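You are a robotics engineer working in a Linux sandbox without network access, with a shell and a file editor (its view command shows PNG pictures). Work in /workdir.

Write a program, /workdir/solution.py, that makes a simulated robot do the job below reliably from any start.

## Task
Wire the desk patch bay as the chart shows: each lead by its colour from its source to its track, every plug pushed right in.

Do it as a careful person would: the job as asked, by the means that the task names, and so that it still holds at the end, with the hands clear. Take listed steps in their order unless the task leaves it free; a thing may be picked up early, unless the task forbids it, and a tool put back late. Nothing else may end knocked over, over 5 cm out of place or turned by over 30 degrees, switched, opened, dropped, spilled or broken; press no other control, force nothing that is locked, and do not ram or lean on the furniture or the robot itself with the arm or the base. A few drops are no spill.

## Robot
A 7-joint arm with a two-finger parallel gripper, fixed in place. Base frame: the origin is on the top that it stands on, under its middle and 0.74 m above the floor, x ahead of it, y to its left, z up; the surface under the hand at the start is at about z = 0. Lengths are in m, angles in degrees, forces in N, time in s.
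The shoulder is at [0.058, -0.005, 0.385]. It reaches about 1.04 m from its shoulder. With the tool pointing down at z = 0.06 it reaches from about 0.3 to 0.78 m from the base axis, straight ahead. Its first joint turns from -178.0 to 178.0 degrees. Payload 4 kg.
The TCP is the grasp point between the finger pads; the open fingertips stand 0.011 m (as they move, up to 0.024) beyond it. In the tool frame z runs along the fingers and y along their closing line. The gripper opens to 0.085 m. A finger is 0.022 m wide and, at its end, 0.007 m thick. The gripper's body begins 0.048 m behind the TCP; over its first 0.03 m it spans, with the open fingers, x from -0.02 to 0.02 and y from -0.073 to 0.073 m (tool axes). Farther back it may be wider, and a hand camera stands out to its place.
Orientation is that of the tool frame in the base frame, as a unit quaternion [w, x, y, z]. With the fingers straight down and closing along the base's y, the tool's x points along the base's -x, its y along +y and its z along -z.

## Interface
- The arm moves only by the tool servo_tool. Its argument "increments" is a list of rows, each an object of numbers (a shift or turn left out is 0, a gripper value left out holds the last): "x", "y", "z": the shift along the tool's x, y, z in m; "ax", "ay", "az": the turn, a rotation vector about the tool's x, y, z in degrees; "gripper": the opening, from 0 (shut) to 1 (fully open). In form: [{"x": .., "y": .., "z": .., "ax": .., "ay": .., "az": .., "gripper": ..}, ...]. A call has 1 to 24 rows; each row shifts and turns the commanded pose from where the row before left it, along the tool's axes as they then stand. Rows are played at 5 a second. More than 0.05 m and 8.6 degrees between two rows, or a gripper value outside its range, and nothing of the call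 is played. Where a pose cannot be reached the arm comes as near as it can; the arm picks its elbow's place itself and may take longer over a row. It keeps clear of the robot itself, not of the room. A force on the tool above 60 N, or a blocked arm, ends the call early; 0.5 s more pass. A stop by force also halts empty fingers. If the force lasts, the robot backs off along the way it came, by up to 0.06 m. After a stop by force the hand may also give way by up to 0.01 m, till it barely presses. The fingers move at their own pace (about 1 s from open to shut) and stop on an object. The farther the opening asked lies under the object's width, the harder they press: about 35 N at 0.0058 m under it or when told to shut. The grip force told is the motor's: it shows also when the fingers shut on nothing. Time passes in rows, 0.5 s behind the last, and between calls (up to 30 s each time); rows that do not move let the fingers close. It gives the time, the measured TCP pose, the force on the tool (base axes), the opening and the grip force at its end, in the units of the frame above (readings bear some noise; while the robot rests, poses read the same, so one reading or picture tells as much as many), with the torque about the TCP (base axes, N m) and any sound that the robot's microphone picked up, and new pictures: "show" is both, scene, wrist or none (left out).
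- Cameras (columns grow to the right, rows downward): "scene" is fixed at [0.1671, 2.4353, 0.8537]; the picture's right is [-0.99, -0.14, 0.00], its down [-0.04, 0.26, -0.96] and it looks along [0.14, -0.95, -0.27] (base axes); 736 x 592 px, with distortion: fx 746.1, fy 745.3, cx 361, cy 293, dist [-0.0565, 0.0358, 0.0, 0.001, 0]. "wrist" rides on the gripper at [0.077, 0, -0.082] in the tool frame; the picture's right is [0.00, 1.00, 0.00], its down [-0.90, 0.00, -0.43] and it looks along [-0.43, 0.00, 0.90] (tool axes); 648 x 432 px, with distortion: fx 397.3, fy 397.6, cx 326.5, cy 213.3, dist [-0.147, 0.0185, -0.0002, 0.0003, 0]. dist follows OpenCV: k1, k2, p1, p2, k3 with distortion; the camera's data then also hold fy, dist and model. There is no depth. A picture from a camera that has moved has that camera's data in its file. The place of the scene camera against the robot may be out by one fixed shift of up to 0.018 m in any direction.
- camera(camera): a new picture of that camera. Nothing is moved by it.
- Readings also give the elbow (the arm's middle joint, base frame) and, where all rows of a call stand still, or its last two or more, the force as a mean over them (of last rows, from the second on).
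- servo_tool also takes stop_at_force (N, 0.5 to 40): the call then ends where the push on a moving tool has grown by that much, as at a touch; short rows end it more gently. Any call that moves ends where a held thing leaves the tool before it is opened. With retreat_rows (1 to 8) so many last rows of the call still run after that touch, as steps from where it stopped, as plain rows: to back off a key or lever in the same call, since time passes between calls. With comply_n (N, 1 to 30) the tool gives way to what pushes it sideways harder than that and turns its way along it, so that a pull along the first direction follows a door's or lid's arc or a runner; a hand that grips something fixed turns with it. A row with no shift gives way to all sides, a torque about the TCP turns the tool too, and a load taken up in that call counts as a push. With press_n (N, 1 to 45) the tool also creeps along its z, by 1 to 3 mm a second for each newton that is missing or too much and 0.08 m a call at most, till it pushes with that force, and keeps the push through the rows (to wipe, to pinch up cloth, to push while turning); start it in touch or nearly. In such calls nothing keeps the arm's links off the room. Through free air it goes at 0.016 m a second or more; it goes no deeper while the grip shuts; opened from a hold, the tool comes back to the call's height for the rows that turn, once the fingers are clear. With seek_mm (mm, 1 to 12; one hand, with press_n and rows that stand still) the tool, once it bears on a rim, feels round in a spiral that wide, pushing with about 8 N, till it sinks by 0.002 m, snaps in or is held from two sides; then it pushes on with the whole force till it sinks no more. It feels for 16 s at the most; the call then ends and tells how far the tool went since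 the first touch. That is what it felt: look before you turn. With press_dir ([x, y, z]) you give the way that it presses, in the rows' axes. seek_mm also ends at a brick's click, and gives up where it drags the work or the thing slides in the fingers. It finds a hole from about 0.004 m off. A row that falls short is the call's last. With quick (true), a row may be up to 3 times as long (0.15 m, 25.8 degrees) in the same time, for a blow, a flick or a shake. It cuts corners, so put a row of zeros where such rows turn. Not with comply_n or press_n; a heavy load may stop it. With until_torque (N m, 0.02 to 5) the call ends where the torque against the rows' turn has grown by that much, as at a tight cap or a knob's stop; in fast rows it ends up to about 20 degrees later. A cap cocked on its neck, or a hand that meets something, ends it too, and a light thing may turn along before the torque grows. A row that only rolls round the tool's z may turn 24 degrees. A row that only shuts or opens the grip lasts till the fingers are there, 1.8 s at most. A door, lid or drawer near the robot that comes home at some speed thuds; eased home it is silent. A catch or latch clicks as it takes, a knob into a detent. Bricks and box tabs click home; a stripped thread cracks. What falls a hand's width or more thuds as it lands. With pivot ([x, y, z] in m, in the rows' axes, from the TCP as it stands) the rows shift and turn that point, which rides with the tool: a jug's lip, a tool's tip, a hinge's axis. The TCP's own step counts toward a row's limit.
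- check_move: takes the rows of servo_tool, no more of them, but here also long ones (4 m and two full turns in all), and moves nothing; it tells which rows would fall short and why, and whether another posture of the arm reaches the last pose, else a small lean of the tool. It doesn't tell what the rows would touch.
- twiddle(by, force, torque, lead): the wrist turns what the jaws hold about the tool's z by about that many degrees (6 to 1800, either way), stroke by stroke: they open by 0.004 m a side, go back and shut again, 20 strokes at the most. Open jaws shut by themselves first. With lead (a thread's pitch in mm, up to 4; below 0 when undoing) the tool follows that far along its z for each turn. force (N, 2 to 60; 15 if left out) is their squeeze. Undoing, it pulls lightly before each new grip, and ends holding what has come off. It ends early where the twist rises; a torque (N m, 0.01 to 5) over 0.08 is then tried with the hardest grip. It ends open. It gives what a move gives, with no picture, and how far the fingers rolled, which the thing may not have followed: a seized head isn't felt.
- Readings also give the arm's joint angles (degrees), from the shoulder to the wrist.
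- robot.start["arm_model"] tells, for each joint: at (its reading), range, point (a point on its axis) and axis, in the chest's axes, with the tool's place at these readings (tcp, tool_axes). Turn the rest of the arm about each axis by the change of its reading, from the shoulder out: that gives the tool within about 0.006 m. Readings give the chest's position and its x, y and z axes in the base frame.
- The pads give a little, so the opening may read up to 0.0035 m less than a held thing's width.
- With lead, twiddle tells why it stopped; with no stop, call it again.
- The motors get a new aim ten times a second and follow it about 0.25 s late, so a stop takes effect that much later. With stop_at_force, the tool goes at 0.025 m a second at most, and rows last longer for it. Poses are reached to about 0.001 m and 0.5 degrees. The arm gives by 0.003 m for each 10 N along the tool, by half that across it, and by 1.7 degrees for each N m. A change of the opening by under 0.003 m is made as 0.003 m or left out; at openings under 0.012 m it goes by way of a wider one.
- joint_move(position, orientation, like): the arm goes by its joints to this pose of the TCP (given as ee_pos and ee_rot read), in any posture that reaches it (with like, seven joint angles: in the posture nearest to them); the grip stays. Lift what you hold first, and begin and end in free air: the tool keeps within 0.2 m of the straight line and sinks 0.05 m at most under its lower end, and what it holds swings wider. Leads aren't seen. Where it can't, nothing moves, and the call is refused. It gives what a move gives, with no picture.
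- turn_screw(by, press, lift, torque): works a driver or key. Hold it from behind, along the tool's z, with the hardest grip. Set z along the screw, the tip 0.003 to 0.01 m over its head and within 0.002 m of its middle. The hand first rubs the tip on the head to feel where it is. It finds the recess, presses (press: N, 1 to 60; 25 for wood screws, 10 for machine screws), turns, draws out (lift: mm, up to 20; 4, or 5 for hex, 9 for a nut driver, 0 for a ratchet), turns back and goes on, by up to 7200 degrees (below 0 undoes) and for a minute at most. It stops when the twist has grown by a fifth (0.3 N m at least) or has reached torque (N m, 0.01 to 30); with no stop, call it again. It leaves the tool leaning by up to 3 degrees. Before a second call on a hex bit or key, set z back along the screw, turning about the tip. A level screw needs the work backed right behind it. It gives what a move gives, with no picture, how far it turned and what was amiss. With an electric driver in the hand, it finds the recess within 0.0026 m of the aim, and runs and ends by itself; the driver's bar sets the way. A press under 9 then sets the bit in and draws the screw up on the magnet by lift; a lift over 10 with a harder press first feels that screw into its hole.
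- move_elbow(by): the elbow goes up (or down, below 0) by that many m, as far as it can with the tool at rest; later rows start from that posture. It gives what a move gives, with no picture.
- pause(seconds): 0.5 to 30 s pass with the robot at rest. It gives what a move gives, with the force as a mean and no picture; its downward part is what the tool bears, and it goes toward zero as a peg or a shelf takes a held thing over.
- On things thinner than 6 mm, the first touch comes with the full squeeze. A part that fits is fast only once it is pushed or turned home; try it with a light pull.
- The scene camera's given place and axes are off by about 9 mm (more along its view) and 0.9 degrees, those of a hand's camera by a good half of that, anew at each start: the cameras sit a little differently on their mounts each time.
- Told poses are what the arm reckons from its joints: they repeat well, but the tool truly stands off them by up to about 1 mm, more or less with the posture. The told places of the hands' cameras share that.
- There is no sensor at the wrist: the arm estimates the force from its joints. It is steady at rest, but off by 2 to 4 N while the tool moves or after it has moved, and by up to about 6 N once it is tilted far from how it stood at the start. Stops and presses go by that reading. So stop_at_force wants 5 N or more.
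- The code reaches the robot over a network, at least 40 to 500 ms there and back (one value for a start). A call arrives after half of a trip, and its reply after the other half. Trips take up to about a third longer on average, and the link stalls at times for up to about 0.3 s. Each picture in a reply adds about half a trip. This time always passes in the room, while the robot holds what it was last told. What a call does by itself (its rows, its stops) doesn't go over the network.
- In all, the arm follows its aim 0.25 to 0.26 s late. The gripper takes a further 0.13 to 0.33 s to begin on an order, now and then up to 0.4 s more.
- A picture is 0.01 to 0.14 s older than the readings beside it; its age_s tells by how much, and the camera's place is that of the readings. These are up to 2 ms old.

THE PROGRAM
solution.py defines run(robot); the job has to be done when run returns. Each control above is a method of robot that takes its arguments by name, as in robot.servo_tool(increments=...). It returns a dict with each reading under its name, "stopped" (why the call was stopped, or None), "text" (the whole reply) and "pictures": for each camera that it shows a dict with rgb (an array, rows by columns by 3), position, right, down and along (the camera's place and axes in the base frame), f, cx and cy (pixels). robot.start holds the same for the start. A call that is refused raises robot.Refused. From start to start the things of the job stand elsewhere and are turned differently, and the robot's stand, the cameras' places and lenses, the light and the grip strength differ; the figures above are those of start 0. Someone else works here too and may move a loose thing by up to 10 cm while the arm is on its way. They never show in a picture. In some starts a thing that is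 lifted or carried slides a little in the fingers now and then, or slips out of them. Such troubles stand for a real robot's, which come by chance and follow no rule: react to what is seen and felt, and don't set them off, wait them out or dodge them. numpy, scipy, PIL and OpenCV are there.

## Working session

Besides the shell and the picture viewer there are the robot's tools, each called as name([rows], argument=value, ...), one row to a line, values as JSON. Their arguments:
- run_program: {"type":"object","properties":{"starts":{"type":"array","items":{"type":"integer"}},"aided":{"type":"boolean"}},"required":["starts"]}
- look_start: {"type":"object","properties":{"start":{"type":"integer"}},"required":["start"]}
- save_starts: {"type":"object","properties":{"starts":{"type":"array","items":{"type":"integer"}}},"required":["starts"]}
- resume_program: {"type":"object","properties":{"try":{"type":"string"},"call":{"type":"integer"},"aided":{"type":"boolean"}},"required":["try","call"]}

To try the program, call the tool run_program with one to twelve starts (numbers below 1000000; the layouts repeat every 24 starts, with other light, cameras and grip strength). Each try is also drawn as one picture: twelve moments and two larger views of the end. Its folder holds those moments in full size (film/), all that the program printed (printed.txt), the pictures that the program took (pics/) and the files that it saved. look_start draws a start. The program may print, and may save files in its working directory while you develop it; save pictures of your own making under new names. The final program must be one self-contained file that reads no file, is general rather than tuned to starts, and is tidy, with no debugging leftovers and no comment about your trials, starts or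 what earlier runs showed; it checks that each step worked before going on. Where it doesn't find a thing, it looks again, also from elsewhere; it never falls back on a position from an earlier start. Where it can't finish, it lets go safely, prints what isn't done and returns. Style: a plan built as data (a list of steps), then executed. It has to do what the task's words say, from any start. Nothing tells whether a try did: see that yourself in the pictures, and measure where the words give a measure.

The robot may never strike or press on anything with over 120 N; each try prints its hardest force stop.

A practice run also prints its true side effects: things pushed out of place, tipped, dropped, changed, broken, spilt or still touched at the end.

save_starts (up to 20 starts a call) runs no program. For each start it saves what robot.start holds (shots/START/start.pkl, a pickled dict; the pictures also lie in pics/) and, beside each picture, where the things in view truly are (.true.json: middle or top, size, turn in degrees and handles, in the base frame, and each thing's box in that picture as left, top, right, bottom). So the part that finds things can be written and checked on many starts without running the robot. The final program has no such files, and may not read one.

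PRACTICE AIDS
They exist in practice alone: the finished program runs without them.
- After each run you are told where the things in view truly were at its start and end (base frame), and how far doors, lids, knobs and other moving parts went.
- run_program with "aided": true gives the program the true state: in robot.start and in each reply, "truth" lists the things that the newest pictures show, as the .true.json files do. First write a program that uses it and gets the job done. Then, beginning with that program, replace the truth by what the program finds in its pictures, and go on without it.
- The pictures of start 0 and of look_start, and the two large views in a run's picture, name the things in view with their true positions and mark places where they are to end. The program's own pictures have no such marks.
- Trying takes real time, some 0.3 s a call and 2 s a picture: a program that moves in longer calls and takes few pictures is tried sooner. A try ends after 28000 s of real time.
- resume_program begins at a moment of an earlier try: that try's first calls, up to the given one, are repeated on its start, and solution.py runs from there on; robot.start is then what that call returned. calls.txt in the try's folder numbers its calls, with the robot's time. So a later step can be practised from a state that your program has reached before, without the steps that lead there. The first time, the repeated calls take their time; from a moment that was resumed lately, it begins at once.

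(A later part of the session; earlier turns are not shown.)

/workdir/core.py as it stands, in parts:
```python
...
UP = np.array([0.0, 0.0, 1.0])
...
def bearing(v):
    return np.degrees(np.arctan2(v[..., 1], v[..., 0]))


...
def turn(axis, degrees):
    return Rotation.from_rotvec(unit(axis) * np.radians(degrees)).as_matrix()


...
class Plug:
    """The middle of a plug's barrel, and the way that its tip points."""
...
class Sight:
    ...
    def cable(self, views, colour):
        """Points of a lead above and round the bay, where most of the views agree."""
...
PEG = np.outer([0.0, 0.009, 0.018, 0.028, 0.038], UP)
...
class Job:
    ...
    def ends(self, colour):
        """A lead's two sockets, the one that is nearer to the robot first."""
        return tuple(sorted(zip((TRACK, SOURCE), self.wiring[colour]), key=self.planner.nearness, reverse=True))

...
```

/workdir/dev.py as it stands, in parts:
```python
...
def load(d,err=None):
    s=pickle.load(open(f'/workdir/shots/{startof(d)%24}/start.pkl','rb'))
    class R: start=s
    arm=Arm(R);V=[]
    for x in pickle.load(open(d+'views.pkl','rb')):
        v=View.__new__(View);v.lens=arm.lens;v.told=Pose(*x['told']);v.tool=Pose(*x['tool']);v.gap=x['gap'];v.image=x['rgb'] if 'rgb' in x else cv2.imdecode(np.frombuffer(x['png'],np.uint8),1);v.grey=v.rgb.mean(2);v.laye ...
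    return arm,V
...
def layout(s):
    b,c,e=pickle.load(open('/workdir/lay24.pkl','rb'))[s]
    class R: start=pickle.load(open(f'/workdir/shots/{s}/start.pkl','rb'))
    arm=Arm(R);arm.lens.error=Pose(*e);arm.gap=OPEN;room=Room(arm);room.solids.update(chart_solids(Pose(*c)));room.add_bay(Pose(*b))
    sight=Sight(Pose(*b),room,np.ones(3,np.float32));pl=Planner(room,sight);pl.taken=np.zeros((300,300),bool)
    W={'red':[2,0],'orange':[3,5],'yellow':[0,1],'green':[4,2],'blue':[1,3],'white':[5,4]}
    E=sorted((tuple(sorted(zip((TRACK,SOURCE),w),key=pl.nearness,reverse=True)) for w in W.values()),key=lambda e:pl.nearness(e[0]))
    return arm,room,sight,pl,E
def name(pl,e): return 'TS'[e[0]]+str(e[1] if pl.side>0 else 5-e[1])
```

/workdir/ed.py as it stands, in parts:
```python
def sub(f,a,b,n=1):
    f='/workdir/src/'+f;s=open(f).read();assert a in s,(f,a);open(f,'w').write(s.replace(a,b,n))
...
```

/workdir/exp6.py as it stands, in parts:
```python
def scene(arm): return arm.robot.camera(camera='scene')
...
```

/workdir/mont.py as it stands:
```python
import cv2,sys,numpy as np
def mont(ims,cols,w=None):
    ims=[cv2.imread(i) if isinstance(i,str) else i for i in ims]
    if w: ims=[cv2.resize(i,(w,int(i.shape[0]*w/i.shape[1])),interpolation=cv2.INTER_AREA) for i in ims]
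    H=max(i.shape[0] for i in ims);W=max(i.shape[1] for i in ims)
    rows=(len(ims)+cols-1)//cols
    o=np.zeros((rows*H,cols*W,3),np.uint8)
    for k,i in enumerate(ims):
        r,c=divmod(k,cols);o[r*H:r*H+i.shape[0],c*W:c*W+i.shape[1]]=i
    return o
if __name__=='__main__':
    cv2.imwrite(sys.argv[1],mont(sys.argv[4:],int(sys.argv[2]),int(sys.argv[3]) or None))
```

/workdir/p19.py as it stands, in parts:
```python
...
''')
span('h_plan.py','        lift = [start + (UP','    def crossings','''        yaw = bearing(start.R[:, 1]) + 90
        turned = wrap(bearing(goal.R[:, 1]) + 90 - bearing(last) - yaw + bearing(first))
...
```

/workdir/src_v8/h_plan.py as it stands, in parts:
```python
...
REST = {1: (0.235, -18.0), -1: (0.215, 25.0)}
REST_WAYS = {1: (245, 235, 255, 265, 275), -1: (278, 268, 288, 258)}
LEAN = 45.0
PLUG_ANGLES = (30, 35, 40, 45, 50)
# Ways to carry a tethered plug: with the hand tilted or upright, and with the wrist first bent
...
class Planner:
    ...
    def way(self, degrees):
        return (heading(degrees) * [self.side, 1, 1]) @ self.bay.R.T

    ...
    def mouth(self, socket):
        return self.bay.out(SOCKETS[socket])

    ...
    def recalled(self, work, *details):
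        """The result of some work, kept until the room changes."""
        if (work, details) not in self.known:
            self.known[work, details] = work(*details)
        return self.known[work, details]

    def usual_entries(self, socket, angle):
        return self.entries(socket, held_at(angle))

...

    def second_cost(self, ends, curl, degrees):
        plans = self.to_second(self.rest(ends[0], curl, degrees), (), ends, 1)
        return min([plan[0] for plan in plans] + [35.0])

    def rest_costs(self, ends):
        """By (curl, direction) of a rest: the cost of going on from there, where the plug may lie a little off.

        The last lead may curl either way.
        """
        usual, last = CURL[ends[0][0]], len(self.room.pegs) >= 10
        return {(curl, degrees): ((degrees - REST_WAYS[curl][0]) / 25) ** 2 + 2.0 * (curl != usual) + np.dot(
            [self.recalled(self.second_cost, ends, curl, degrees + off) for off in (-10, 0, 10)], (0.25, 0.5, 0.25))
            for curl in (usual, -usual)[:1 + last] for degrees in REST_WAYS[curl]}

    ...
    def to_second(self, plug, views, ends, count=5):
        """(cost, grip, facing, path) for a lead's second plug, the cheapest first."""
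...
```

View /workdir/runs/043_start2/film.png

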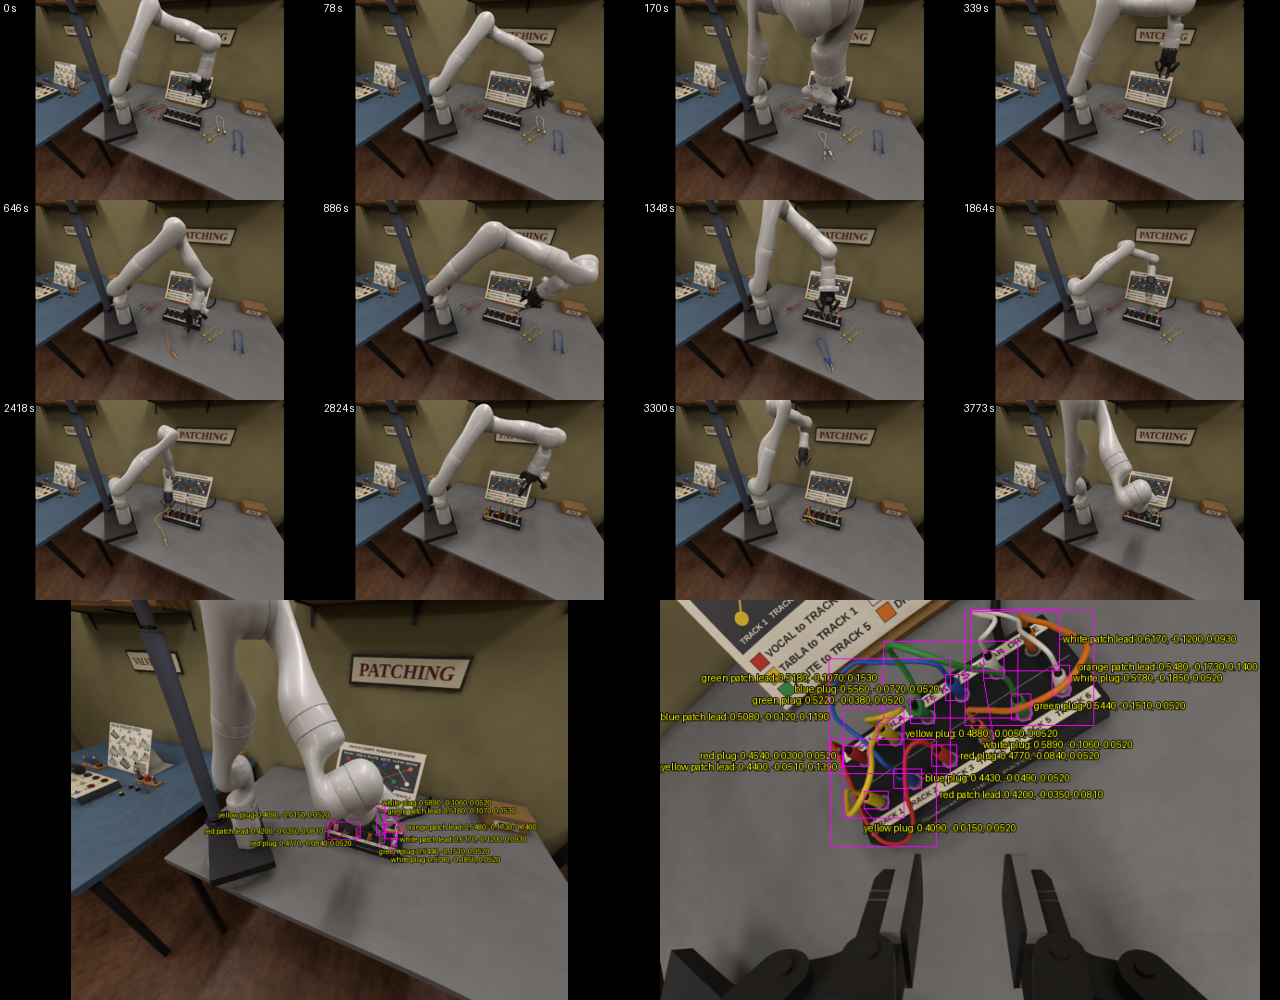

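```bash
cd /workdir && cat t60.py; cat > p22.py <<'E'
from ed import *
sub('h_plan.py','''    def second_cost(self, ends, curl, degrees):
        plans = self.to_second(self.rest(ends[0], curl, degrees), (), ends, 1)
''','''    def second_cost(self, ends, curl, degrees, sprung):
        rest = self.rest(ends[0], curl, degrees)
        plans = self.to_second(Plug(rest.middle, turn(UP, -self.side * curl * sprung) @ rest.way), (), ends, 1)
''')
sub('h_plan.py','''+ 2.0 * (curl != usual) + np.dot(
            [self.recalled(self.second_cost, ends, curl, degrees + off) for off in (-10, 0, 10)], (0.25, 0.5, 0.25))
''','''+ 2.0 * (curl != usual) + np.mean(
            [self.recalled(self.second_cost, ends, curl, degrees + off, sprung) for off, sprung in REST_SPREAD])
''')
sub('h_plan.py','''LEAN = 45.0
''','''# How it may lie off that: round the first plug, and turned by its springy cable.
REST_SPREAD = ((-10, 15), (0, 0), (0, 25), (10, 15))
LEAN = 45.0
''')
E
python3 p22.py && ./build.sh trace.py && timeout 550 python3 t60.py T4 T5 2>&1 | tail -50
```

```text
# cost of the rests, by layout and lead
from dev import *
from multiprocessing import Pool
import sys
def one(s):
    try: arm,room,sight,pl,E=layout(s)
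    except TypeError: return []
    o=[]
    for k,e in enumerate(E):
        if name(pl,e[0]) in sys.argv[1:]:
            t=time.time();pl.known.clear();r=pl.rest_costs(e)
            o.append('%2d %s%s %s %.0fs'%(s,name(pl,e[0]),np.round(pl.bay.into(arm.joints.shoulder)[:2]*[pl.side,1],2),' '.join('%s%d:%-2.0f'%('+-'[c<0],D,v) for (c,D),v in sorted(r.items())),time.time()-t))
        for x in e: room.pegs[x]=pl.mouth(x)+PEG
    return o
if __name__=='__main__':
    for o in Pool(2).imap(one,range(24)): print(*o,sep='\n',flush=True)
 0 T4[ 0.42 -0.21] +235:2  +245:10 +255:10 +265:11 +275:4  8s
 0 T5[ 0.42 -0.21] -258:5  -268:7  -278:7  -288:8  +235:27 +245:27 +255:19 +265:20 +275:12 29s
 1 T4[ 0.48 -0.27] +235:2  +245:2  +255:2  +265:3  +275:3  11s
 1 T5[ 0.48 -0.27] -258:4  -268:6  -278:5  -288:10 +235:2  +245:2  +255:2  +265:3  +275:4  30s
 2 T4[ 0.38 -0.26] +235:10 +245:10 +255:10 +265:3  +275:4  8s
 2 T5[ 0.38 -0.26] -258:8  -268:8  -278:8  -288:7  +235:27 +245:19 +255:19 +265:4  +275:5  31s
 3 T4[ 0.38 -0.27] +235:10 +245:10 +255:10 +265:3  +275:4  12s
 3 T5[ 0.38 -0.27] -258:8  -268:8  -278:8  -288:7  +235:27 +245:19 +255:19 +265:4  +275:5  32s
 4 T4[ 0.39 -0.27] +235:10 +245:10 +255:10 +265:3  +275:3  9s
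 4 T5[ 0.39 -0.27] -258:8  -268:7  -278:8  -288:7  +235:19 +245:19 +255:11 +265:4  +275:4  32s
 5 T4[ 0.44 -0.27] +235:2  +245:2  +255:2  +265:3  +275:3  14s
 5 T5[ 0.44 -0.27] -258:5  -268:8  -278:8  -288:9  +235:10 +245:10 +255:11 +265:3  +275:4  30s
 6 T4[ 0.47 -0.16] +235:1  +245:1  +255:2  +265:3  +275:4  8s
 6 T5[ 0.47 -0.16] -258:4  -268:5  -278:7  -288:8  +235:3  +245:19 +255:11 +265:20 +275:13 23s
 7 T4[ 0.44 -0.16] +235:2  +245:10 +255:10 +265:11 +275:4  7s
 7 T5[ 0.44 -0.16] -258:4  -268:5  -278:8  -288:6  +235:19 +245:27 +255:27 +265:20 +275:20 22s
 8 T4[ 0.34 -0.27] +235:19 +245:19 +255:11 +265:3  +275:4  8s
 8 T5[ 0.34 -0.27] -258:8  -268:7  -278:7  -288:10 +235:27 +245:19 +255:19 +265:4  +275:5  31s
 9 T4[ 0.38 -0.27] +235:10 +245:10 +255:10 +265:3  +275:4  8s
 9 T5[ 0.38 -0.27] -258:8  -268:7  -278:8  -288:7  +235:27 +245:19 +255:19 +265:4  +275:5  31s
10 T4[ 0.41 -0.26] +235:2  +245:10 +255:10 +265:3  +275:3  13s
10 T5[ 0.41 -0.26] -258:8  -268:7  -278:8  -288:7  +235:11 +245:19 +255:11 +265:4  +275:4  30s
11 T4[ 0.18 -0.25] +235:35 +245:35 +255:35 +265:36 +275:36 0s
11 T5[ 0.18 -0.25] -258:38 -268:37 -278:37 -288:37 +235:35 +245:35 +255:35 +265:36 +275:36 0s
12 T4[ 0.38 -0.25] +235:10 +245:10 +255:19 +265:20 +275:36 4s
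12 T5[ 0.38 -0.25] -258:8  -268:16 -278:30 -288:37 +235:27 +245:27 +255:35 +265:36 +275:36 39s
13 T4[ 0.38 -0.25] +235:10 +245:10 +255:19 +265:19 +275:36 4s
13 T5[ 0.38 -0.25] -258:8  -268:16 -278:30 -288:37 +235:27 +245:27 +255:35 +265:36 +275:36 41s
14 T4[ 0.44 -0.27] +235:2  +245:2  +255:2  +265:3  +275:3  10s
14 T5[ 0.44 -0.27] -258:5  -268:8  -278:8  -288:9  +235:10 +245:10 +255:11 +265:4  +275:4  29s
15 T4[ 0.43 -0.25] +235:2  +245:2  +255:2  +265:3  +275:12 8s
15 T5[ 0.43 -0.25] -258:5  -268:8  -278:8  -288:16 +235:11 +245:11 +255:19 +265:20 +275:36 22s
16 T4[ 0.44 -0.27] +235:2  +245:2  +255:2  +265:3  +275:3  10s
16 T5[ 0.44 -0.27] -258:5  -268:8  -278:8  -288:9  +235:10 +245:10 +255:11 +265:3  +275:4  29s
17 T4[ 0.34 -0.26] +235:27 +245:19 +255:19 +265:3  +275:4  8s
17 T5[ 0.34 -0.26] -258:8  -268:7  -278:7  -288:10 +235:27 +245:19 +255:19 +265:12 +275:5  29s
18 T4[ 0.38 -0.26] +235:10 +245:10 +255:10 +265:3  +275:4  8s
18 T5[ 0.38 -0.26] -258:8  -268:8  -278:8  -288:7  +235:27 +245:19 +255:19 +265:4  +275:5  30s
19 T4[ 0.38 -0.26] +235:10 +245:10 +255:19 +265:20 +275:36 4s
19 T5[ 0.38 -0.26] -258:8  -268:17 -278:30 -288:37 +235:27 +245:27 +255:35 +265:36 +275:36 36s
20 T4[ 0.38 -0.27] +235:10 +245:10 +255:10 +265:3  +275:4  8s
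20 T5[ 0.38 -0.27] -258:8  -268:8  -278:8  -288:7  +235:19 +245:19 +255:11 +265:4  +275:5  32s

22 T4[ 0.42 -0.21] +235:2  +245:10 +255:10 +265:11 +275:4  8s
22 T5[ 0.42 -0.21] -258:5  -268:7  -278:8  -288:8  +235:27 +245:27 +255:19 +265:20 +275:12 26s
23 T4[ 0.44 -0.27] +235:2  +245:2  +255:2  +265:3  +275:3  11s
23 T5[ 0.44 -0.27] -258:5  -268:8  -278:8  -288:9  +235:10 +245:10 +255:11 +265:3  +275:4  28s
```

```bash
cd /workdir && sed -i 's/REST_WAYS = {1: (245, 235, 255, 265, 275)/REST_WAYS = {1: (245, 235, 255, 265, 275, 225, 215, 205)/' src/h_plan.py && ./build.sh trace.py && sed -i 's/Pool(2).imap(one,range(24))/Pool(2).imap(one,(0,2,6,7,8,11,12,15,17,19))/' t60.py && timeout 550 python3 t60.py T4 T5 2>&1 | tail -50
```

```text
 0 T4[ 0.42 -0.21] +205:21 +215:11 +225:2  +235:2  +245:10 +255:10 +265:11 +275:4  9s
 0 T5[ 0.42 -0.21] -258:5  -268:7  -278:7  -288:8  +205:21 +215:20 +225:19 +235:27 +245:27 +255:19 +265:20 +275:12 26s
 2 T4[ 0.38 -0.26] +205:21 +215:11 +225:2  +235:10 +245:10 +255:10 +265:3  +275:4  10s
 2 T5[ 0.38 -0.26] -258:8  -268:8  -278:8  -288:7  +205:30 +215:28 +225:27 +235:27 +245:19 +255:19 +265:4  +275:5  32s
 6 T4[ 0.47 -0.16] +205:20 +215:11 +225:2  +235:1  +245:1  +255:2  +265:3  +275:4  10s
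 6 T5[ 0.47 -0.16] -258:4  -268:5  -278:7  -288:8  +205:21 +215:11 +225:2  +235:3  +245:19 +255:11 +265:20 +275:13 25s
 7 T4[ 0.44 -0.16] +205:20 +215:11 +225:2  +235:2  +245:10 +255:10 +265:11 +275:4  8s
 7 T5[ 0.44 -0.16] -258:4  -268:5  -278:8  -288:6  +205:21 +215:12 +225:11 +235:19 +245:27 +255:27 +265:20 +275:20 24s
 8 T4[ 0.34 -0.27] +205:30 +215:28 +225:27 +235:19 +245:19 +255:11 +265:3  +275:4  10s
 8 T5[ 0.34 -0.27] -258:8  -268:7  -278:7  -288:10 +205:38 +215:36 +225:27 +235:27 +245:19 +255:19 +265:4  +275:5  33s
11 T4[ 0.18 -0.25] +205:38 +215:36 +225:36 +235:35 +245:35 +255:35 +265:36 +275:36 0s
11 T5[ 0.18 -0.25] -258:38 -268:37 -278:37 -288:37 +205:38 +215:36 +225:36 +235:35 +245:35 +255:35 +265:36 +275:36 0s
12 T4[ 0.38 -0.25] +205:21 +215:12 +225:11 +235:10 +245:10 +255:19 +265:20 +275:36 6s
12 T5[ 0.38 -0.25] -258:8  -268:16 -278:30 -288:37 +205:30 +215:28 +225:27 +235:27 +245:27 +255:35 +265:36 +275:36 38s
15 T4[ 0.43 -0.25] +205:20 +215:11 +225:2  +235:2  +245:2  +255:2  +265:3  +275:12 11s
15 T5[ 0.43 -0.25] -258:5  -268:8  -278:8  -288:16 +205:21 +215:11 +225:3  +235:11 +245:11 +255:19 +265:20 +275:36 24s
17 T4[ 0.34 -0.26] +205:30 +215:28 +225:27 +235:27 +245:19 +255:19 +265:3  +275:4  9s
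17 T5[ 0.34 -0.26] -258:8  -268:7  -278:7  -288:10 +205:38 +215:36 +225:27 +235:27 +245:19 +255:19 +265:12 +275:5  32s
19 T4[ 0.38 -0.26] +205:21 +215:11 +225:11 +235:10 +245:10 +255:19 +265:20 +275:36 6s
19 T5[ 0.38 -0.26] -258:8  -268:17 -278:30 -288:37 +205:30 +215:28 +225:27 +235:27 +245:27 +255:35 +265:36 +275:36 40s
```

```bash
cd /workdir && sed -i 's/275, 225, 215, 205)/275, 225)/' src/h_plan.py && ./build.sh trace.py && cat > t63.py <<'E'
from dev import *
import sys
arm,room,sight,pl,E=layout(11)
print('bay',pl.bay.p,bearing(pl.bay.R[:,0]),'side',pl.side,'hand',arm.joints.hand, [name(pl,e[0])+name(pl,e[1]) for e in E])
for d in (0,90): print(d,pl.way(d))
for k,e in enumerate(E):
    pl.known.clear();r=pl.rest_costs(e)
    print(name(pl,e[0]),pl.mouth(e[0]),' '.join('%s%d:%-2.0f'%('+-'[c<0],D,v) for (c,D),v in sorted(r.items())))
    for s in e:
        en=pl.usual_entries(s,40);print('   ',name(pl,s),' '.join('%d:%.0f'%(f,min(en[f],99)) for f in range(0,360,20)))
    for x in e: room.pegs[x]=pl.mouth(x)+PEG
import json
for t in json.load(open(glob.glob('shots/11/pics/*scene.true.json')[0])) if 0 else []: pass
E
timeout 300 python3 t63.py; ls shots/11/pics
```

```text
bay [0.3109 0.1791 0.045 ] -89.88397348446948 side 1.0 hand 0.3095001615508463 ['S1T0', 'T2S0', 'S3T1', 'T4S2', 'S5T3', 'T5S4']
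0 [ 0.002 -1.     0.   ]
90 [1.    0.002 0.   ]
S1 [0.3428 0.2511 0.045 ] -258:2  -268:2  -278:10 -288:19
    S1 0:0 20:0 40:0 60:0 80:0 100:99 120:99 140:99 160:99 180:0 200:0 220:0 240:0 260:0 280:0 300:0 320:0 340:0
    T0 0:0 20:0 40:0 60:0 80:0 100:1 120:99 140:99 160:99 180:99 200:0 220:0 240:0 260:0 280:0 300:0 320:0 340:0
T2 [0.2789 0.203  0.045 ] +225:28 +235:35 +245:35 +255:35 +265:36 +275:36
    T2 0:0 20:0 40:0 60:0 80:99 100:99 120:99 140:99 160:99 180:99 200:0 220:0 240:0 260:1 280:0 300:1 320:0 340:0
    S0 0:0 20:0 40:99 60:1 80:1 100:1 120:99 140:99 160:99 180:2 200:99 220:99 240:99 260:0 280:0 300:0 320:0 340:0
S3 [0.343  0.1551 0.045 ] -258:12 -268:27 -278:35 -288:35
    S3 0:99 20:99 40:0 60:0 80:99 100:99 120:99 140:99 160:99 180:0 200:0 220:0 240:0 260:0 280:0 300:0 320:0 340:0
    T1 0:2 20:99 40:99 60:99 80:0 100:99 120:99 140:99 160:99 180:99 200:99 220:99 240:99 260:2 280:1 300:99 320:99 340:99
T4 [0.2791 0.107  0.045 ] +225:36 +235:35 +245:35 +255:35 +265:36 +275:36
    T4 0:99 20:0 40:0 60:99 80:99 100:99 120:99 140:99 160:99 180:99 200:0 220:0 240:0 260:1 280:0 300:1 320:0 340:99
    S2 0:2 20:99 40:99 60:99 80:99 100:99 120:99 140:99 160:99 180:2 200:99 220:99 240:99 260:0 280:0 300:99 320:99 340:99
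S5 [0.3432 0.0591 0.045 ] -258:36 -268:35 -278:35 -288:35
    S5 0:99 20:99 40:0 60:99 80:99 100:99 120:99 140:99 160:99 180:0 200:0 220:0 240:0 260:0 280:0 300:0 320:0 340:0
    T3 0:99 20:99 40:99 60:99 80:99 100:99 120:99 140:99 160:99 180:99 200:99 220:99 240:99 260:2 280:1 300:99 320:99 340:99
T5 [0.2792 0.059  0.045 ] -258:38 -268:37 -278:37 -288:37 +225:36 +235:35 +245:35 +255:35 +265:36 +275:36
    T5 0:99 20:99 40:99 60:99 80:99 100:99 120:99 140:99 160:99 180:0 200:0 220:99 240:1 260:1 280:1 300:99 320:99 340:99
    S4 0:99 20:99 40:99 60:99 80:99 100:99 120:99 140:99 160:99 180:2 200:99 220:99 240:99 260:0 280:0 300:99 320:99 340:99
000_scene.json
000_scene.png
000_scene.true.json
000_wrist.json
000_wrist.png
000_wrist.true.json
```

look_start(start=11)

```text
time_s: 0.0
ee_pos: [0.4508, 0.0918, 0.3628]
ee_rot: [0.001, 0.0, 1.0, 0.0]
wrist_force: [0.0, 0.0, 0.0]
ft_torque: [0.0, 0.0, 0.0]
finger_gap: 0.0853
grip_force: 0.1
joint angles: [-20.1, 21.0, -45.5, 95.9, 15.9, 69.7, 150.9]
elbow: [0.1951, -0.057, 0.7789]
chest position: [-0.0, -0.0001, 0.3848]
chest axes: [[1.0, 0.0, 0.0], [0.0, 1.0, 0.0], [0.0, 0.0, 1.0]]
pictures: runs/044_start11/pics/000_scene.png, runs/044_start11/pics/000_wrist.png
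```

View /workdir/runs/044_start11/pics/000_scene.png

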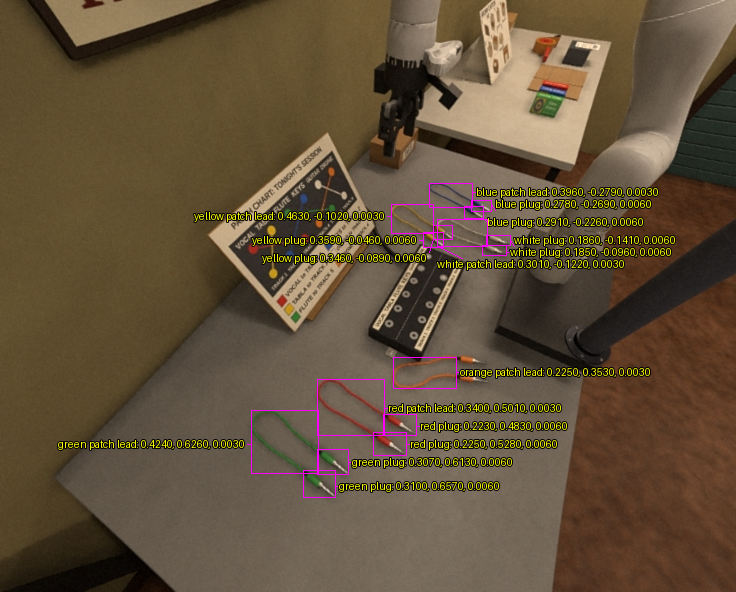

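```bash
cd /workdir && sed -i "s#s=pickle.load(open(f'/workdir/shots/{startof(d)%24}/start.pkl','rb'))#n=startof(d);s=pickle.load(open(f'/workdir/shots/{n if os.path.exists(f\"/workdir/shots/{n}\") else n%24}/start.pkl','rb'))#" dev.py && grep -n "def load" -A2 dev.py | cut -c1-160
```

```text
7:def load(d,err=None):
8-    n=startof(d);s=pickle.load(open(f'/workdir/shots/{n if os.path.exists(f"/workdir/shots/{n}") else n%24}/start.pkl','rb'))
9-    class R: start=s
```

run_program(starts=[43,47,41,45,31,46], aided=true)

```text
start 43: the program ran to its end; ended at 6862 s after 3631 calls; force stops 0; side effects: none; picture: runs/045_start43/film.png
truly, at the start (base frame, m): red patch lead middle [0.247, 0.71, 0.003]; red plug middle [0.129, 0.721, 0.006], turned -84.0 degrees; red plug middle [0.133, 0.677, 0.006], turned -84.0 degrees; yellow patch lead middle [0.232, 0.342, 0.027]; yellow plug middle [0.165, 0.28, 0.007], turned -60.0 degrees; yellow plug middle [0.188, 0.241, 0.007], turned -60.0 degrees; green patch lead middle [0.348, 0.801, 0.003]; green plug middle [0.23, 0.806, 0.006], turned -81.0 degrees; green plug middle [0.237, 0.761, 0.006], turned -81.0 degrees; blue patch lead middle [0.433, -0.011, 0.003]; blue plug middle [0.316, -0.021, 0.006], turned -74.0 degrees; blue plug middle [0.328, -0.065, 0.006], turned -74.0 degrees; white patch lead middle [0.274, 0.177, 0.003]; white plug middle [0.154, 0.181, 0.006], turned -72.0 degrees; white plug middle [0.168, 0.138, 0.006], turned -72.0 degrees; orange patch lead middle [0.242, 0.588, 0.003]
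truly, at the end (base frame, m): red patch lead middle [0.275, 0.485, 0.093]; red plug middle [0.278, 0.404, 0.052], turned 56.0 degrees; red plug middle [0.342, 0.5, 0.052], turned 117.0 degrees; yellow patch lead middle [0.277, 0.437, 0.09]; yellow plug middle [0.278, 0.5, 0.052], turned 44.0 degrees; yellow plug middle [0.342, 0.452, 0.052], turned 54.0 degrees; green patch lead middle [0.329, 0.331, 0.094]; green plug middle [0.278, 0.308, 0.052], turned 55.0 degrees; green plug middle [0.342, 0.404, 0.052], turned 134.0 degrees; blue patch lead middle [0.286, 0.409, 0.088]; blue plug middle [0.342, 0.356, 0.052], turned -66.0 degrees; blue plug middle [0.278, 0.452, 0.052], turned -98.0 degrees; white patch lead middle [0.353, 0.25, 0.106]; white plug middle [0.278, 0.26, 0.052], turned 53.0 degrees; white plug middle [0.342, 0.308, 0.052], turned -76.0 degrees; orange patch lead middle [0.282, 0.276, 0.116]

start 47: the program ran to its end; ended at 2591 s after 1383 calls; force stops 0; side effects: none; picture: runs/045_start47/film.png
truly, at the start (base frame, m): red patch lead middle [0.737, 0.329, 0.003]; red plug middle [0.711, 0.444, 0.006], turned -156.0 degrees; red plug middle [0.67, 0.426, 0.006], turned -156.0 degrees; yellow patch lead middle [0.415, -0.021, 0.003]; yellow plug middle [0.351, 0.08, 0.006], turned -125.0 degrees; yellow plug middle [0.325, 0.044, 0.006], turned -125.0 degrees; green patch lead middle [0.825, 0.388, 0.003]; green plug middle [0.811, 0.505, 0.006], turned -162.0 degrees; green plug middle [0.768, 0.492, 0.006], turned -162.0 degrees; blue patch lead middle [0.298, -0.208, 0.004]; blue plug middle [0.235, -0.109, 0.008], turned -135.0 degrees; blue plug middle [0.201, -0.14, 0.006], turned -136.0 degrees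; white patch lead middle [0.24, -0.086, 0.003]; white plug middle [0.243, 0.032, 0.006], turned -170.0 degrees; white plug middle [0.199, 0.025, 0.006], turned -171.0 degrees; orange patch lead middle [0.509, 0.184, 0.024]
truly, at the end (base frame, m): red patch lead middle [0.593, 0.212, 0.081]; red plug middle [0.553, 0.16, 0.052], turned 10.0 degrees; red plug middle [0.666, 0.182, 0.052], turned 70.0 degrees; yellow patch lead middle [0.631, 0.196, 0.108]; yellow plug middle [0.621, 0.228, 0.052], turned -175.0 degrees; yellow plug middle [0.632, 0.148, 0.052], turned 24.0 degrees; green patch lead middle [0.554, 0.075, 0.149]; green plug middle [0.485, 0.092, 0.052], turned 0.0 degrees; green plug middle [0.598, 0.115, 0.052], turned 87.0 degrees; blue patch lead middle [0.565, 0.159, 0.081]; blue plug middle [0.587, 0.194, 0.052], turned 148.0 degrees; blue plug middle [0.564, 0.081, 0.052], turned 14.0 degrees; white patch lead middle [0.493, 0.105, 0.133]; white plug middle [0.451, 0.058, 0.052], turned -24.0 degrees; white plug middle [0.53, 0.047, 0.052], turned 90.0 degrees; orange patch lead middle [0.499, 0.096, 0.086]

start 41: the program ran to its end; ended at 3831 s after 2291 calls; force stops 1, the hardest at 69 N; side effects: none; picture: runs/045_start41/film.png
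truly, at the start (base frame, m): red patch lead middle [0.721, 0.262, 0.003]; red plug middle [0.65, 0.359, 0.006], turned -134.0 degrees; red plug middle [0.623, 0.322, 0.006], turned -133.0 degrees; yellow patch lead middle [0.325, -0.11, 0.003]; yellow plug middle [0.315, 0.007, 0.006], turned -161.0 degrees; yellow plug middle [0.271, -0.004, 0.006], turned -164.0 degrees; green patch lead middle [0.82, 0.23, 0.003]; green plug middle [0.817, 0.348, 0.006], turned -167.0 degrees; green plug middle [0.773, 0.338, 0.006], turned -167.0 degrees; blue patch lead middle [0.125, -0.302, 0.003]; white patch lead middle [0.334, -0.171, 0.005]; orange patch lead middle [0.706, 0.218, 0.009]; orange plug middle [0.591, 0.243, 0.007], turned 71.0 degrees; orange plug middle [0.602, 0.204, 0.008], turned 106.0 degrees
truly, at the end (base frame, m): red patch lead middle [0.541, 0.141, 0.115]; red plug middle [0.482, 0.089, 0.052], turned -2.0 degrees; red plug middle [0.596, 0.111, 0.052], turned 84.0 degrees; yellow patch lead middle [0.601, 0.14, 0.134]; yellow plug middle [0.55, 0.157, 0.052], turned -178.0 degrees; yellow plug middle [0.561, 0.078, 0.052], turned 9.0 degrees; green patch lead middle [0.458, 0.077, 0.141]; green plug middle [0.414, 0.021, 0.052], turned 10.0 degrees; green plug middle [0.527, 0.044, 0.052], turned 90.0 degrees; blue patch lead middle [0.501, 0.095, 0.117]; blue plug middle [0.516, 0.123, 0.052], turned 0.0 degrees; blue plug middle [0.494, 0.01, 0.052], turned 37.0 degrees; white patch lead middle [0.408, 0.016, 0.151]; white plug middle [0.381, -0.013, 0.052], turned 119.0 degrees; white plug middle [0.459, -0.024, 0.052], turned 87.0 degrees; orange patch lead middle [0.435, 0.334, 0.006]
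Not done: put in the first orange plug: no loose orange plug was found
Not done: put in the second orange plug

start 45: the program ran to its end; ended at 4220 s after 2256 calls; force stops 0; side effects: none; picture: runs/045_start45/film.png
truly, at the start (base frame, m): red patch lead middle [0.142, 0.238, 0.003]; red plug middle [0.167, 0.123, 0.006], turned 24.0 degrees; red plug middle [0.209, 0.141, 0.006], turned 23.0 degrees; yellow patch lead middle [0.724, 0.277, 0.005]; yellow plug middle [0.708, 0.161, 0.006], turned 4.0 degrees; yellow plug middle [0.753, 0.164, 0.006], turned 4.0 degrees; green patch lead middle [0.043, 0.445, 0.003]; green plug middle [0.033, 0.328, 0.006], turned 6.0 degrees; green plug middle [0.077, 0.332, 0.006], turned 6.0 degrees; blue patch lead middle [0.938, 0.243, 0.003]; blue plug middle [0.88, 0.141, 0.006], turned -19.0 degrees; blue plug middle [0.922, 0.126, 0.006], turned -19.0 degrees; white patch lead middle [0.8, 0.395, 0.003]; white plug middle [0.791, 0.277, 0.006], turned 7.0 degrees; white plug middle [0.836, 0.283, 0.006], turned 7.0 degrees; orange patch lead middle [0.365, 0.219, 0.003]
truly, at the end (base frame, m): red patch lead middle [0.446, 0.282, 0.091]; red plug middle [0.4, 0.342, 0.052], turned -173.0 degrees; red plug middle [0.496, 0.278, 0.052], turned 90.0 degrees; yellow patch lead middle [0.459, 0.27, 0.121]; yellow plug middle [0.448, 0.342, 0.052], turned 96.0 degrees; yellow plug middle [0.4, 0.278, 0.052], turned -100.0 degrees; green patch lead middle [0.567, 0.352, 0.106]; green plug middle [0.496, 0.342, 0.052], turned -148.0 degrees; green plug middle [0.592, 0.278, 0.052], turned 63.0 degrees; blue patch lead middle [0.524, 0.257, 0.125]; blue plug middle [0.544, 0.342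, 0.052], turned 177.0 degrees; blue plug middle [0.448, 0.278, 0.052], turned -138.0 degrees; white patch lead middle [0.571, 0.352, 0.122]; white plug middle [0.592, 0.342, 0.052], turned -147.0 degrees; white plug middle [0.64, 0.278, 0.052], turned 50.0 degrees; orange patch lead middle [0.636, 0.301, 0.103]

start 31: the program ran to its end; ended at 3945 s after 2047 calls; force stops 0; side effects: none; picture: runs/045_start31/film.png
truly, at the start (base frame, m): red patch lead middle [0.626, 0.416, 0.003]; red plug middle [0.57, 0.52, 0.006], turned -141.0 degrees; red plug middle [0.535, 0.492, 0.006], turned -141.0 degrees; yellow patch lead middle [0.299, 0.085, 0.003]; yellow plug middle [0.22, 0.174, 0.006], turned -125.0 degrees; green patch lead middle [0.801, 0.389, 0.003]; green plug middle [0.754, 0.497, 0.006], turned -145.0 degrees; green plug middle [0.717, 0.472, 0.006], turned -145.0 degrees; white patch lead middle [0.337, -0.109, 0.006]; white plug middle [0.277, -0.005, 0.007], turned -141.0 degrees; white plug middle [0.247, -0.037, 0.007], turned -140.0 degrees; orange patch lead middle [0.645, 0.316, 0.003]; orange plug middle [0.581, 0.406, 0.006], turned -146.0 degrees; orange plug middle [0.544, 0.381, 0.006], turned -146.0 degrees
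truly, at the end (base frame, m): red patch lead middle [0.532, 0.28, 0.144]; red plug middle [0.483, 0.23, 0.052], turned 9.0 degrees; red plug middle [0.596, 0.253, 0.052], turned 86.0 degrees; yellow patch lead middle [0.598, 0.281, 0.134]; yellow plug middle [0.55, 0.298, 0.052], turned -175.0 degrees; yellow plug middle [0.561, 0.219, 0.052], turned 28.0 degrees; green patch lead middle [0.479, 0.211, 0.139]; green plug middle [0.414, 0.162, 0.052], turned -3.0 degrees; green plug middle [0.528, 0.185, 0.052], turned 93.0 degrees; blue patch lead middle [0.508, 0.234, 0.089]; blue plug middle [0.516, 0.264, 0.052], turned -171.0 degrees; blue plug middle [0.494, 0.152, 0.052], turned 39.0 degrees; white patch lead middle [0.431, 0.118, 0.097]; white plug middle [0.459, 0.117, 0.052], turned -42.0 degrees; white plug middle [0.38, 0.129, 0.052], turned -102.0 degrees; orange patch lead middle [0.439, 0.162, 0.09]

start 46: the program ran to its end; ended at 3305 s after 1678 calls; force stops 0; side effects: none; picture: runs/045_start46/film.png
truly, at the start (base frame, m): red patch lead middle [0.813, -0.122, 0.003]; red plug middle [0.793, -0.004, 0.006], turned -153.0 degrees; red plug middle [0.753, -0.024, 0.006], turned -153.0 degrees; yellow patch lead middle [0.238, -0.211, 0.003]; yellow plug middle [0.295, -0.108, 0.006], turned 162.0 degrees; yellow plug middle [0.253, -0.094, 0.006], turned 162.0 degrees; green patch lead middle [0.87, -0.304, 0.003]; blue patch lead middle [0.133, -0.129, 0.003]; blue plug middle [0.198, -0.03, 0.006], turned 158.0 degrees; blue plug middle [0.156, -0.013, 0.006], turned 158.0 degrees; white patch lead middle [0.178, -0.316, 0.003]; orange patch lead middle [0.674, -0.166, 0.003]; orange plug middle [0.671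, -0.055, 0.006], turned -179.0 degrees; orange plug middle [0.626, -0.055, 0.006], turned -179.0 degrees
truly, at the end (base frame, m): red patch lead middle [0.556, -0.216, 0.162]; red plug middle [0.504, -0.178, 0.052], turned -41.0 degrees; red plug middle [0.6, -0.242, 0.052], turned -125.0 degrees; yellow patch lead middle [0.621, -0.229, 0.134]; yellow plug middle [0.6, -0.178, 0.052], turned 137.0 degrees; yellow plug middle [0.552, -0.242, 0.052], turned -22.0 degrees; green patch lead middle [0.435, -0.25, 0.139]; green plug middle [0.408, -0.178, 0.052], turned -55.0 degrees; green plug middle [0.504, -0.242, 0.052], turned 43.0 degrees; blue patch lead middle [0.512, -0.202, 0.083]; blue plug middle [0.552, -0.178, 0.052], turned 153.0 degrees; blue plug middle [0.456, -0.242, 0.052], turned -6.0 degrees; white patch lead middle [0.424, -0.178, 0.106]; white plug middle [0.36, -0.178, 0.052], turned -101.0 degrees; white plug middle [0.408, -0.242, 0.062], turned 92.0 degrees; orange patch lead middle [0.411, -0.203, 0.152]
```

```bash
cd /workdir; ls -ld --time-style=full-iso runs/045*/log.txt | cut -c43-; RUN=045 ./ev.sh 43 47 41 45 31 46 | cut -c1-260
```

```text
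 11:00:56.982664949 +0000 runs/045_start31/log.txt
 10:45:39.046631399 +0000 runs/045_start41/log.txt
 11:52:32.806778099 +0000 runs/045_start43/log.txt
 11:01:26.026666011 +0000 runs/045_start45/log.txt
 10:43:02.778625688 +0000 runs/045_start46/log.txt
 10:32:58.198603591 +0000 runs/045_start47/log.txt
== runs/045_start43/log.txt
#51 fir yellow: fetch fetch [#158 the arm fell short of its way]
#162 fir yellow: fetch c17 J p9.4 p-0.2
#310 sec yellow: STOP#314(the arm was blocked (hand on something ) [#314 a move was stopped: stopped in row 5: the arm was blocked (hand on som] J
#340 sec yellow: r154D259h299 straighten r103D265h345 straighten r151D264h296 straighten [#403 the second yellow plug can't be gripped]
#424 sec yellow: r149D279h310 straighten [#446 the arm fell short of its way] J
#496 sec yellow: r147D273h317 straighten r157D284h317 straighten J r104D264h297 straighten [#590 the second yellow plug can't be gripped]
#606 sec yellow: r152D268h301 straighten r149D279h311 straighten [#651 the arm fell short of its way] J
#701 sec yellow: r150D273h302 straighten r177D287h326 straighten r110D269h338 straighten [#769 the second yellow plug can't be gripped]
#788 fir red: fetch p10.6 p0.8
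#905 sec red: r232D263h244 J p20.0 p0.0
#982 fir blue: J [#1013 there is no way to the blue lead's first socket] J
#1054 fir blue: p-0.2
#1118 sec blue: r198D274h233 straighten r190D270h331 straighten J r194D284h348 straighten c9 [#1204 there is no way back to the blue plug's rest]
#1224 sec blue: r193D285h346 straighten r199D273h337 [#1272 the fingers shut to 0.0 mm]
#1295 sec blue: r184D276h331 straighten r191D285h350 straighten r208D262h318 [#1366 the fingers shut to 0.0 mm]
#1387 sec blue: r229D261h215 seek p21.0 p? f22 p? f22 p? f22 p? f22 [#1550 the blue plug did not go home]
#1566 men blue: p? [#1577 the socket is empty]
#1596 fir green: fetch c17 p0.4
#1703 sec green: r230D253h232 J p10.2 p-0.2
#1778 fir orange: fetch [#1846 there is no way to the orange lead's first socket] J
#1883 fir orange: [#1903 there is no way to the orange lead's first socket] J
#2076 fir orange: fetch J [#2139 there is no way to the orange lead's first socket] J
#2184 fir white: p0.4
#2247 sec white: r213D212h201 p4.2 p4.0 comb p4.0 comb seek p4.6 comb seek p-0.2
#2406 sec yellow: r65D332h126 straighten r154D259h298 straighten r150D262h305 straighten [#2473 the second yellow plug can't be gripped]
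#2494 sec yellow: r150D272h306 straighten r145D271h310 straighten r160D278h313 straighten [#2568 the arm fell short of its way]
#2601 sec yellow: r162D279h314 straighten r107D259h23 straighten r145D278h319 straighten J [#2694 the second yellow plug can't be gripped]
#2710 sec yellow: r147D273h313 straighten J c11 [#2738 the yellow lead is not where it was] J
#2764 sec yellow: r148D273h312 straighten [#2787 the arm fell short of its way]
#2824 sec yellow: r27D305h144 straighten [#2854 the arm fell short of its way]
#2891 sec blue: r163D303h233 straighten [#2914 the fingers shut to 0.0 mm]
#2931 sec blue: r157D301h221 straighten [#2959 there is no way back to the blue plug's rest] J
#3005 sec blue: r157D302h218 straighten [#3021 the second blue plug can't be gripped]
#3041 sec blue: r158D300h223 straighten r199D267h233 straighten r201D264h242 straighten [#3129 the second blue plug can't be gripped]
#3146 sec blue: r198D268h252 straighten r211D258h263 p0.0
#3227 fir orange: J p-0.2
#3289 sec orange: r149D253h225 straighten c17 J c15 c17 r213D270h246 straighten c9 r224D261h244 straighten [#3373 the second orange plug can't be gripped]
#3390 sec orange: r218D258h239 p-0.0
#3442 sec yellow: r58D313h304 [#3458 the fingers shut to 3.3 mm]
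#3479 sec yellow: r172D265h260 straighten r185D257h257 straighten r170D232h213 straighten [#3555 the second yellow plug can't be gripped]
#3575 sec yellow: r219D257h265 seek p-0.6
== runs/045_start47/log.txt
#52 fir yellow: fetch J p0.2 J
#186 sec yellow: r200D255h303 straighten r201D274h325 p10.6 p10.0 p0.4
#292 fir red: fetch c19 fetch p0.4
#434 sec red: r229D254h214 p0.0
#494 fir blue: fetch seek p0.4
#623 sec blue: r216D284h330 L L p0.2
#694 fir green: fetch c19 seek p1.0 p0.2
#814 sec green: r234D244h223 J p10.6 p0.2
#891 fir orange: fetch J p10.8 p0.6
#1032 sec orange: r74D290h253 straighten c13 r122D336h62 straighten r70D228h126 J L L p10.4 p0.4
#1188 fir white: J p0.2
#1261 sec white: r218D195h171 straighten c9 r262D257h258 J p10.8 p0.6
== runs/045_start41/log.txt
#48 fir yellow: J p-0.2 STOP#115(the force on the tool passed its limit ) [#115 a move was stopped: stopped in row 12: the force on the tool passed it]
#135 sec yellow: r191D242h280 p5.0 p0.0
#201 fir red: fetch seek p0.6
#307 sec red: r206D212h179 p0.2
#363 fir blue: fetch c17 J c17 J c17 J c17 J c17 J p0.2
#556 sec blue: r185D298h334 straighten J r211D288h315 L L seek p23.8 p? [#659 the socket is empty]
#675 sec blue: r148D274h224 straighten r150D271h226 straighten J r140D266h216 straighten c11 c11 [#760 the second blue plug can't be gripped]
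#776 sec blue: r127D267h172 straighten c13 r128D265h165 straighten c5 r165D274h203 L L p4.8 p-0.2 J
#925 fir green: fetch c19 p0.4
#1025 sec green: r234D252h230 J p0.4
#1094 fir orange: fetch c15 [#1185 no loose orange plug was found]
#1201 fir orange: [#1245 no loose orange plug was found]
#1263 fir orange: J [#1332 no loose orange plug was found]
#1454 fir white: p11.0 p0.2
#1540 sec white: r166D258h289 straighten r154D232h195 straighten r222D264h243 p20.0 p0.4
#1675 fir orange: J fetch [#1758 no loose orange plug was found]
== runs/045_start45/log.txt
#50 fir white: fetch c19 J p0.0
#165 sec white: r189D307h331 [#182 the fingers came down on something]
#201 sec white: r184D307h335 straighten c15 r217D304h323 straighten r215D288h309 p0.2
#317 fir orange: fetch p0.4 STOP#415(the arm was blocked; the commanded pose) STOP#418(the arm was blocked; the commanded pose) [#418 a move was stopped: stopped in row 7: the arm was blocked; the command] STOP#421(the arm was blocked; the commanded pose) STOP
#424 sec orange: r127D233h245 straighten r133D230h245 straighten r107D180h151 straighten [#504 the second orange plug can't be gripped]
#523 sec orange: r116D239h264 straighten r84D210h351 straighten [#566 the fingers shut to 4.4 mm]
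#583 sec orange: r112D246h264 STOP#598(the held thing left the tool; the comma) [#598 the fingers shut to 0.0 mm]
#619 sec orange: r110D247h264 straighten r100D259h281 straighten c9 J r49D281h122 straighten J [#725 the second orange plug can't be gripped]
#748 sec orange: r108D249h246 straighten r97D258h264 straighten r122D239h237 straighten [#822 the second orange plug can't be gripped]
#839 sec orange: r128D239h235 straighten r129D238h229 straighten r105D249h255 straighten [#919 the second orange plug can't be gripped]
#939 fir green: fetch p5.2 p0.2
#1098 sec green: r195D272h326 J p0.2
#1169 fir blue: fetch c17 p0.6
#1280 sec blue: r29D154h108 straighten r237D234h213 J p21.4 p0.2
#1403 fir red: fetch J fetch J p5.6 p0.2
#1639 sec red: r185D314h16 J p-0.4 J
#1725 fir yellow: J fetch J p0.2
#1863 sec yellow: r248D251h251 p0.6
#1923 sec orange: r95D259h257 straighten r146D241h230 straighten r151D240h226 STOP#1992(the arm was blocked; the commanded pose) [#1992 a move was stopped: stopped in row 10: the arm was blocked; the comman]
#2017 sec orange: r92D273h293 straighten r163D245h245 straighten r128D258h273 straighten [#2094 the second orange plug can't be gripped] J
#2121 sec orange: r180D241h233 straighten r221D225h205 J p5.6 p0.2 STOP#2233(the arm was blocked; the commanded pose) STOP#2237(the arm was blocked; the commanded pose) [#2237 a move was stopped: stopped in row 5: the arm was blocked; the command]
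== runs/045_start31/log.txt
#50 fir yellow: J p-1.0 J
#129 sec yellow: r195D255h295 p11.0 p0.2
#220 fir red: fetch J p-0.4
#332 sec red: r236D254h223 straighten c11 r228D222h200 J p12.4 p0.0
#435 fir blue: J p0.0
#534 sec blue: r191D297h331 straighten r215D288h315 seek p4.8 p4.4 comb seek seek seek p0.4
#666 fir green: fetch c17 fetch c17 seek p10.8 p0.0
#831 sec green: r51D296h209 straighten r229D275h355 straighten r217D241h286 STOP#926(the arm was blocked (forearm on somethi) [#926 a move was stopped: stopped in row 11: the arm was blocked (forearm on] STOP#928(the arm was blocked (forearm on somethi) STOP#9
#944 sec green: r7D257h35 [#954 the green lead is not where it was]
#975 sec green: r200D144h144 p10.4 p-0.4
#1051 fir orange: fetch J p10.8 p0.2 J
#1209 sec orange: r193D289h302 J p4.2 p3.4 comb p0.2
#1314 fir white: [#1331 there is no way to the white lead's first socket] J
#1371 fir white: J [#1417 there is no way to the white lead's first socket] J
#1457 fir white: fetch J fetch J fetch J p1.2 p-0.0
#1696 sec white: r84D229h149 [#1713 the arm fell short of its way] J
#1760 sec white: r89D227h150 straighten c9 r107D250h193 straighten r116D247h190 straighten c7 J [#1852 the second white plug can't be gripped] J
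#1879 sec white: r122D251h201 straighten r131D259h217 straighten r128D268h231 J p10.0 p0.0 J
== runs/045_start46/log.txt
#51 fir yellow: fetch J seek p5.2 p-0.2 J
#210 sec yellow: r245D238h264 p1.4 p0.2
#279 fir red: fetch p10.6 p0.0
#401 sec red: r77D253h306 p21.0 p0.2
#476 fir blue: fetch c15 p0.2
#585 sec blue: [#618 no loose blue plug was found]
#636 sec blue: r143D310h359 straighten c17 J c17 r186D325h3 straighten [#701 the second blue plug can't be gripped]
#717 sec blue: r185D325h3 straighten [#723 the second blue plug can't be gripped]
#742 sec blue: r187D326h0 straighten c17 r161D314h6 straighten [#783 the second blue plug can't be gripped]
#800 sec blue: r163D314h359 straighten c15 r179D316h358 straighten c17 r216D310h339 straighten [#876 the second blue plug can't be gripped]
#892 sec blue: r224D280h308 L p0.0
#955 fir green: fetch c19 J p0.0
#1068 sec green: r221D218h198 p0.4
#1124 fir orange: fetch fetch J [#1254 there is no way to the orange lead's first socket] J
#1288 fir orange: J p-0.2 J
#1373 sec orange: r175D306h300 J p4.0 p0.2 J
#1462 fir white: [#1481 there is no way to the white lead's first socket]
#1512 fir white: J p0.0
#1590 sec white: r248D204h196 straighten J r219D263h267 p0.0
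```

save_starts(starts=[43,47,41,45,31,46])

```text
shots/43: start.pkl, pics/000_scene.true.json, pics/000_wrist.true.json
shots/47: start.pkl, pics/000_scene.true.json, pics/000_wrist.true.json
shots/41: start.pkl, pics/000_scene.true.json, pics/000_wrist.true.json
shots/45: start.pkl, pics/000_scene.true.json, pics/000_wrist.true.json
shots/31: start.pkl, pics/000_scene.true.json, pics/000_wrist.true.json
shots/46: start.pkl, pics/000_scene.true.json, pics/000_wrist.true.json
```

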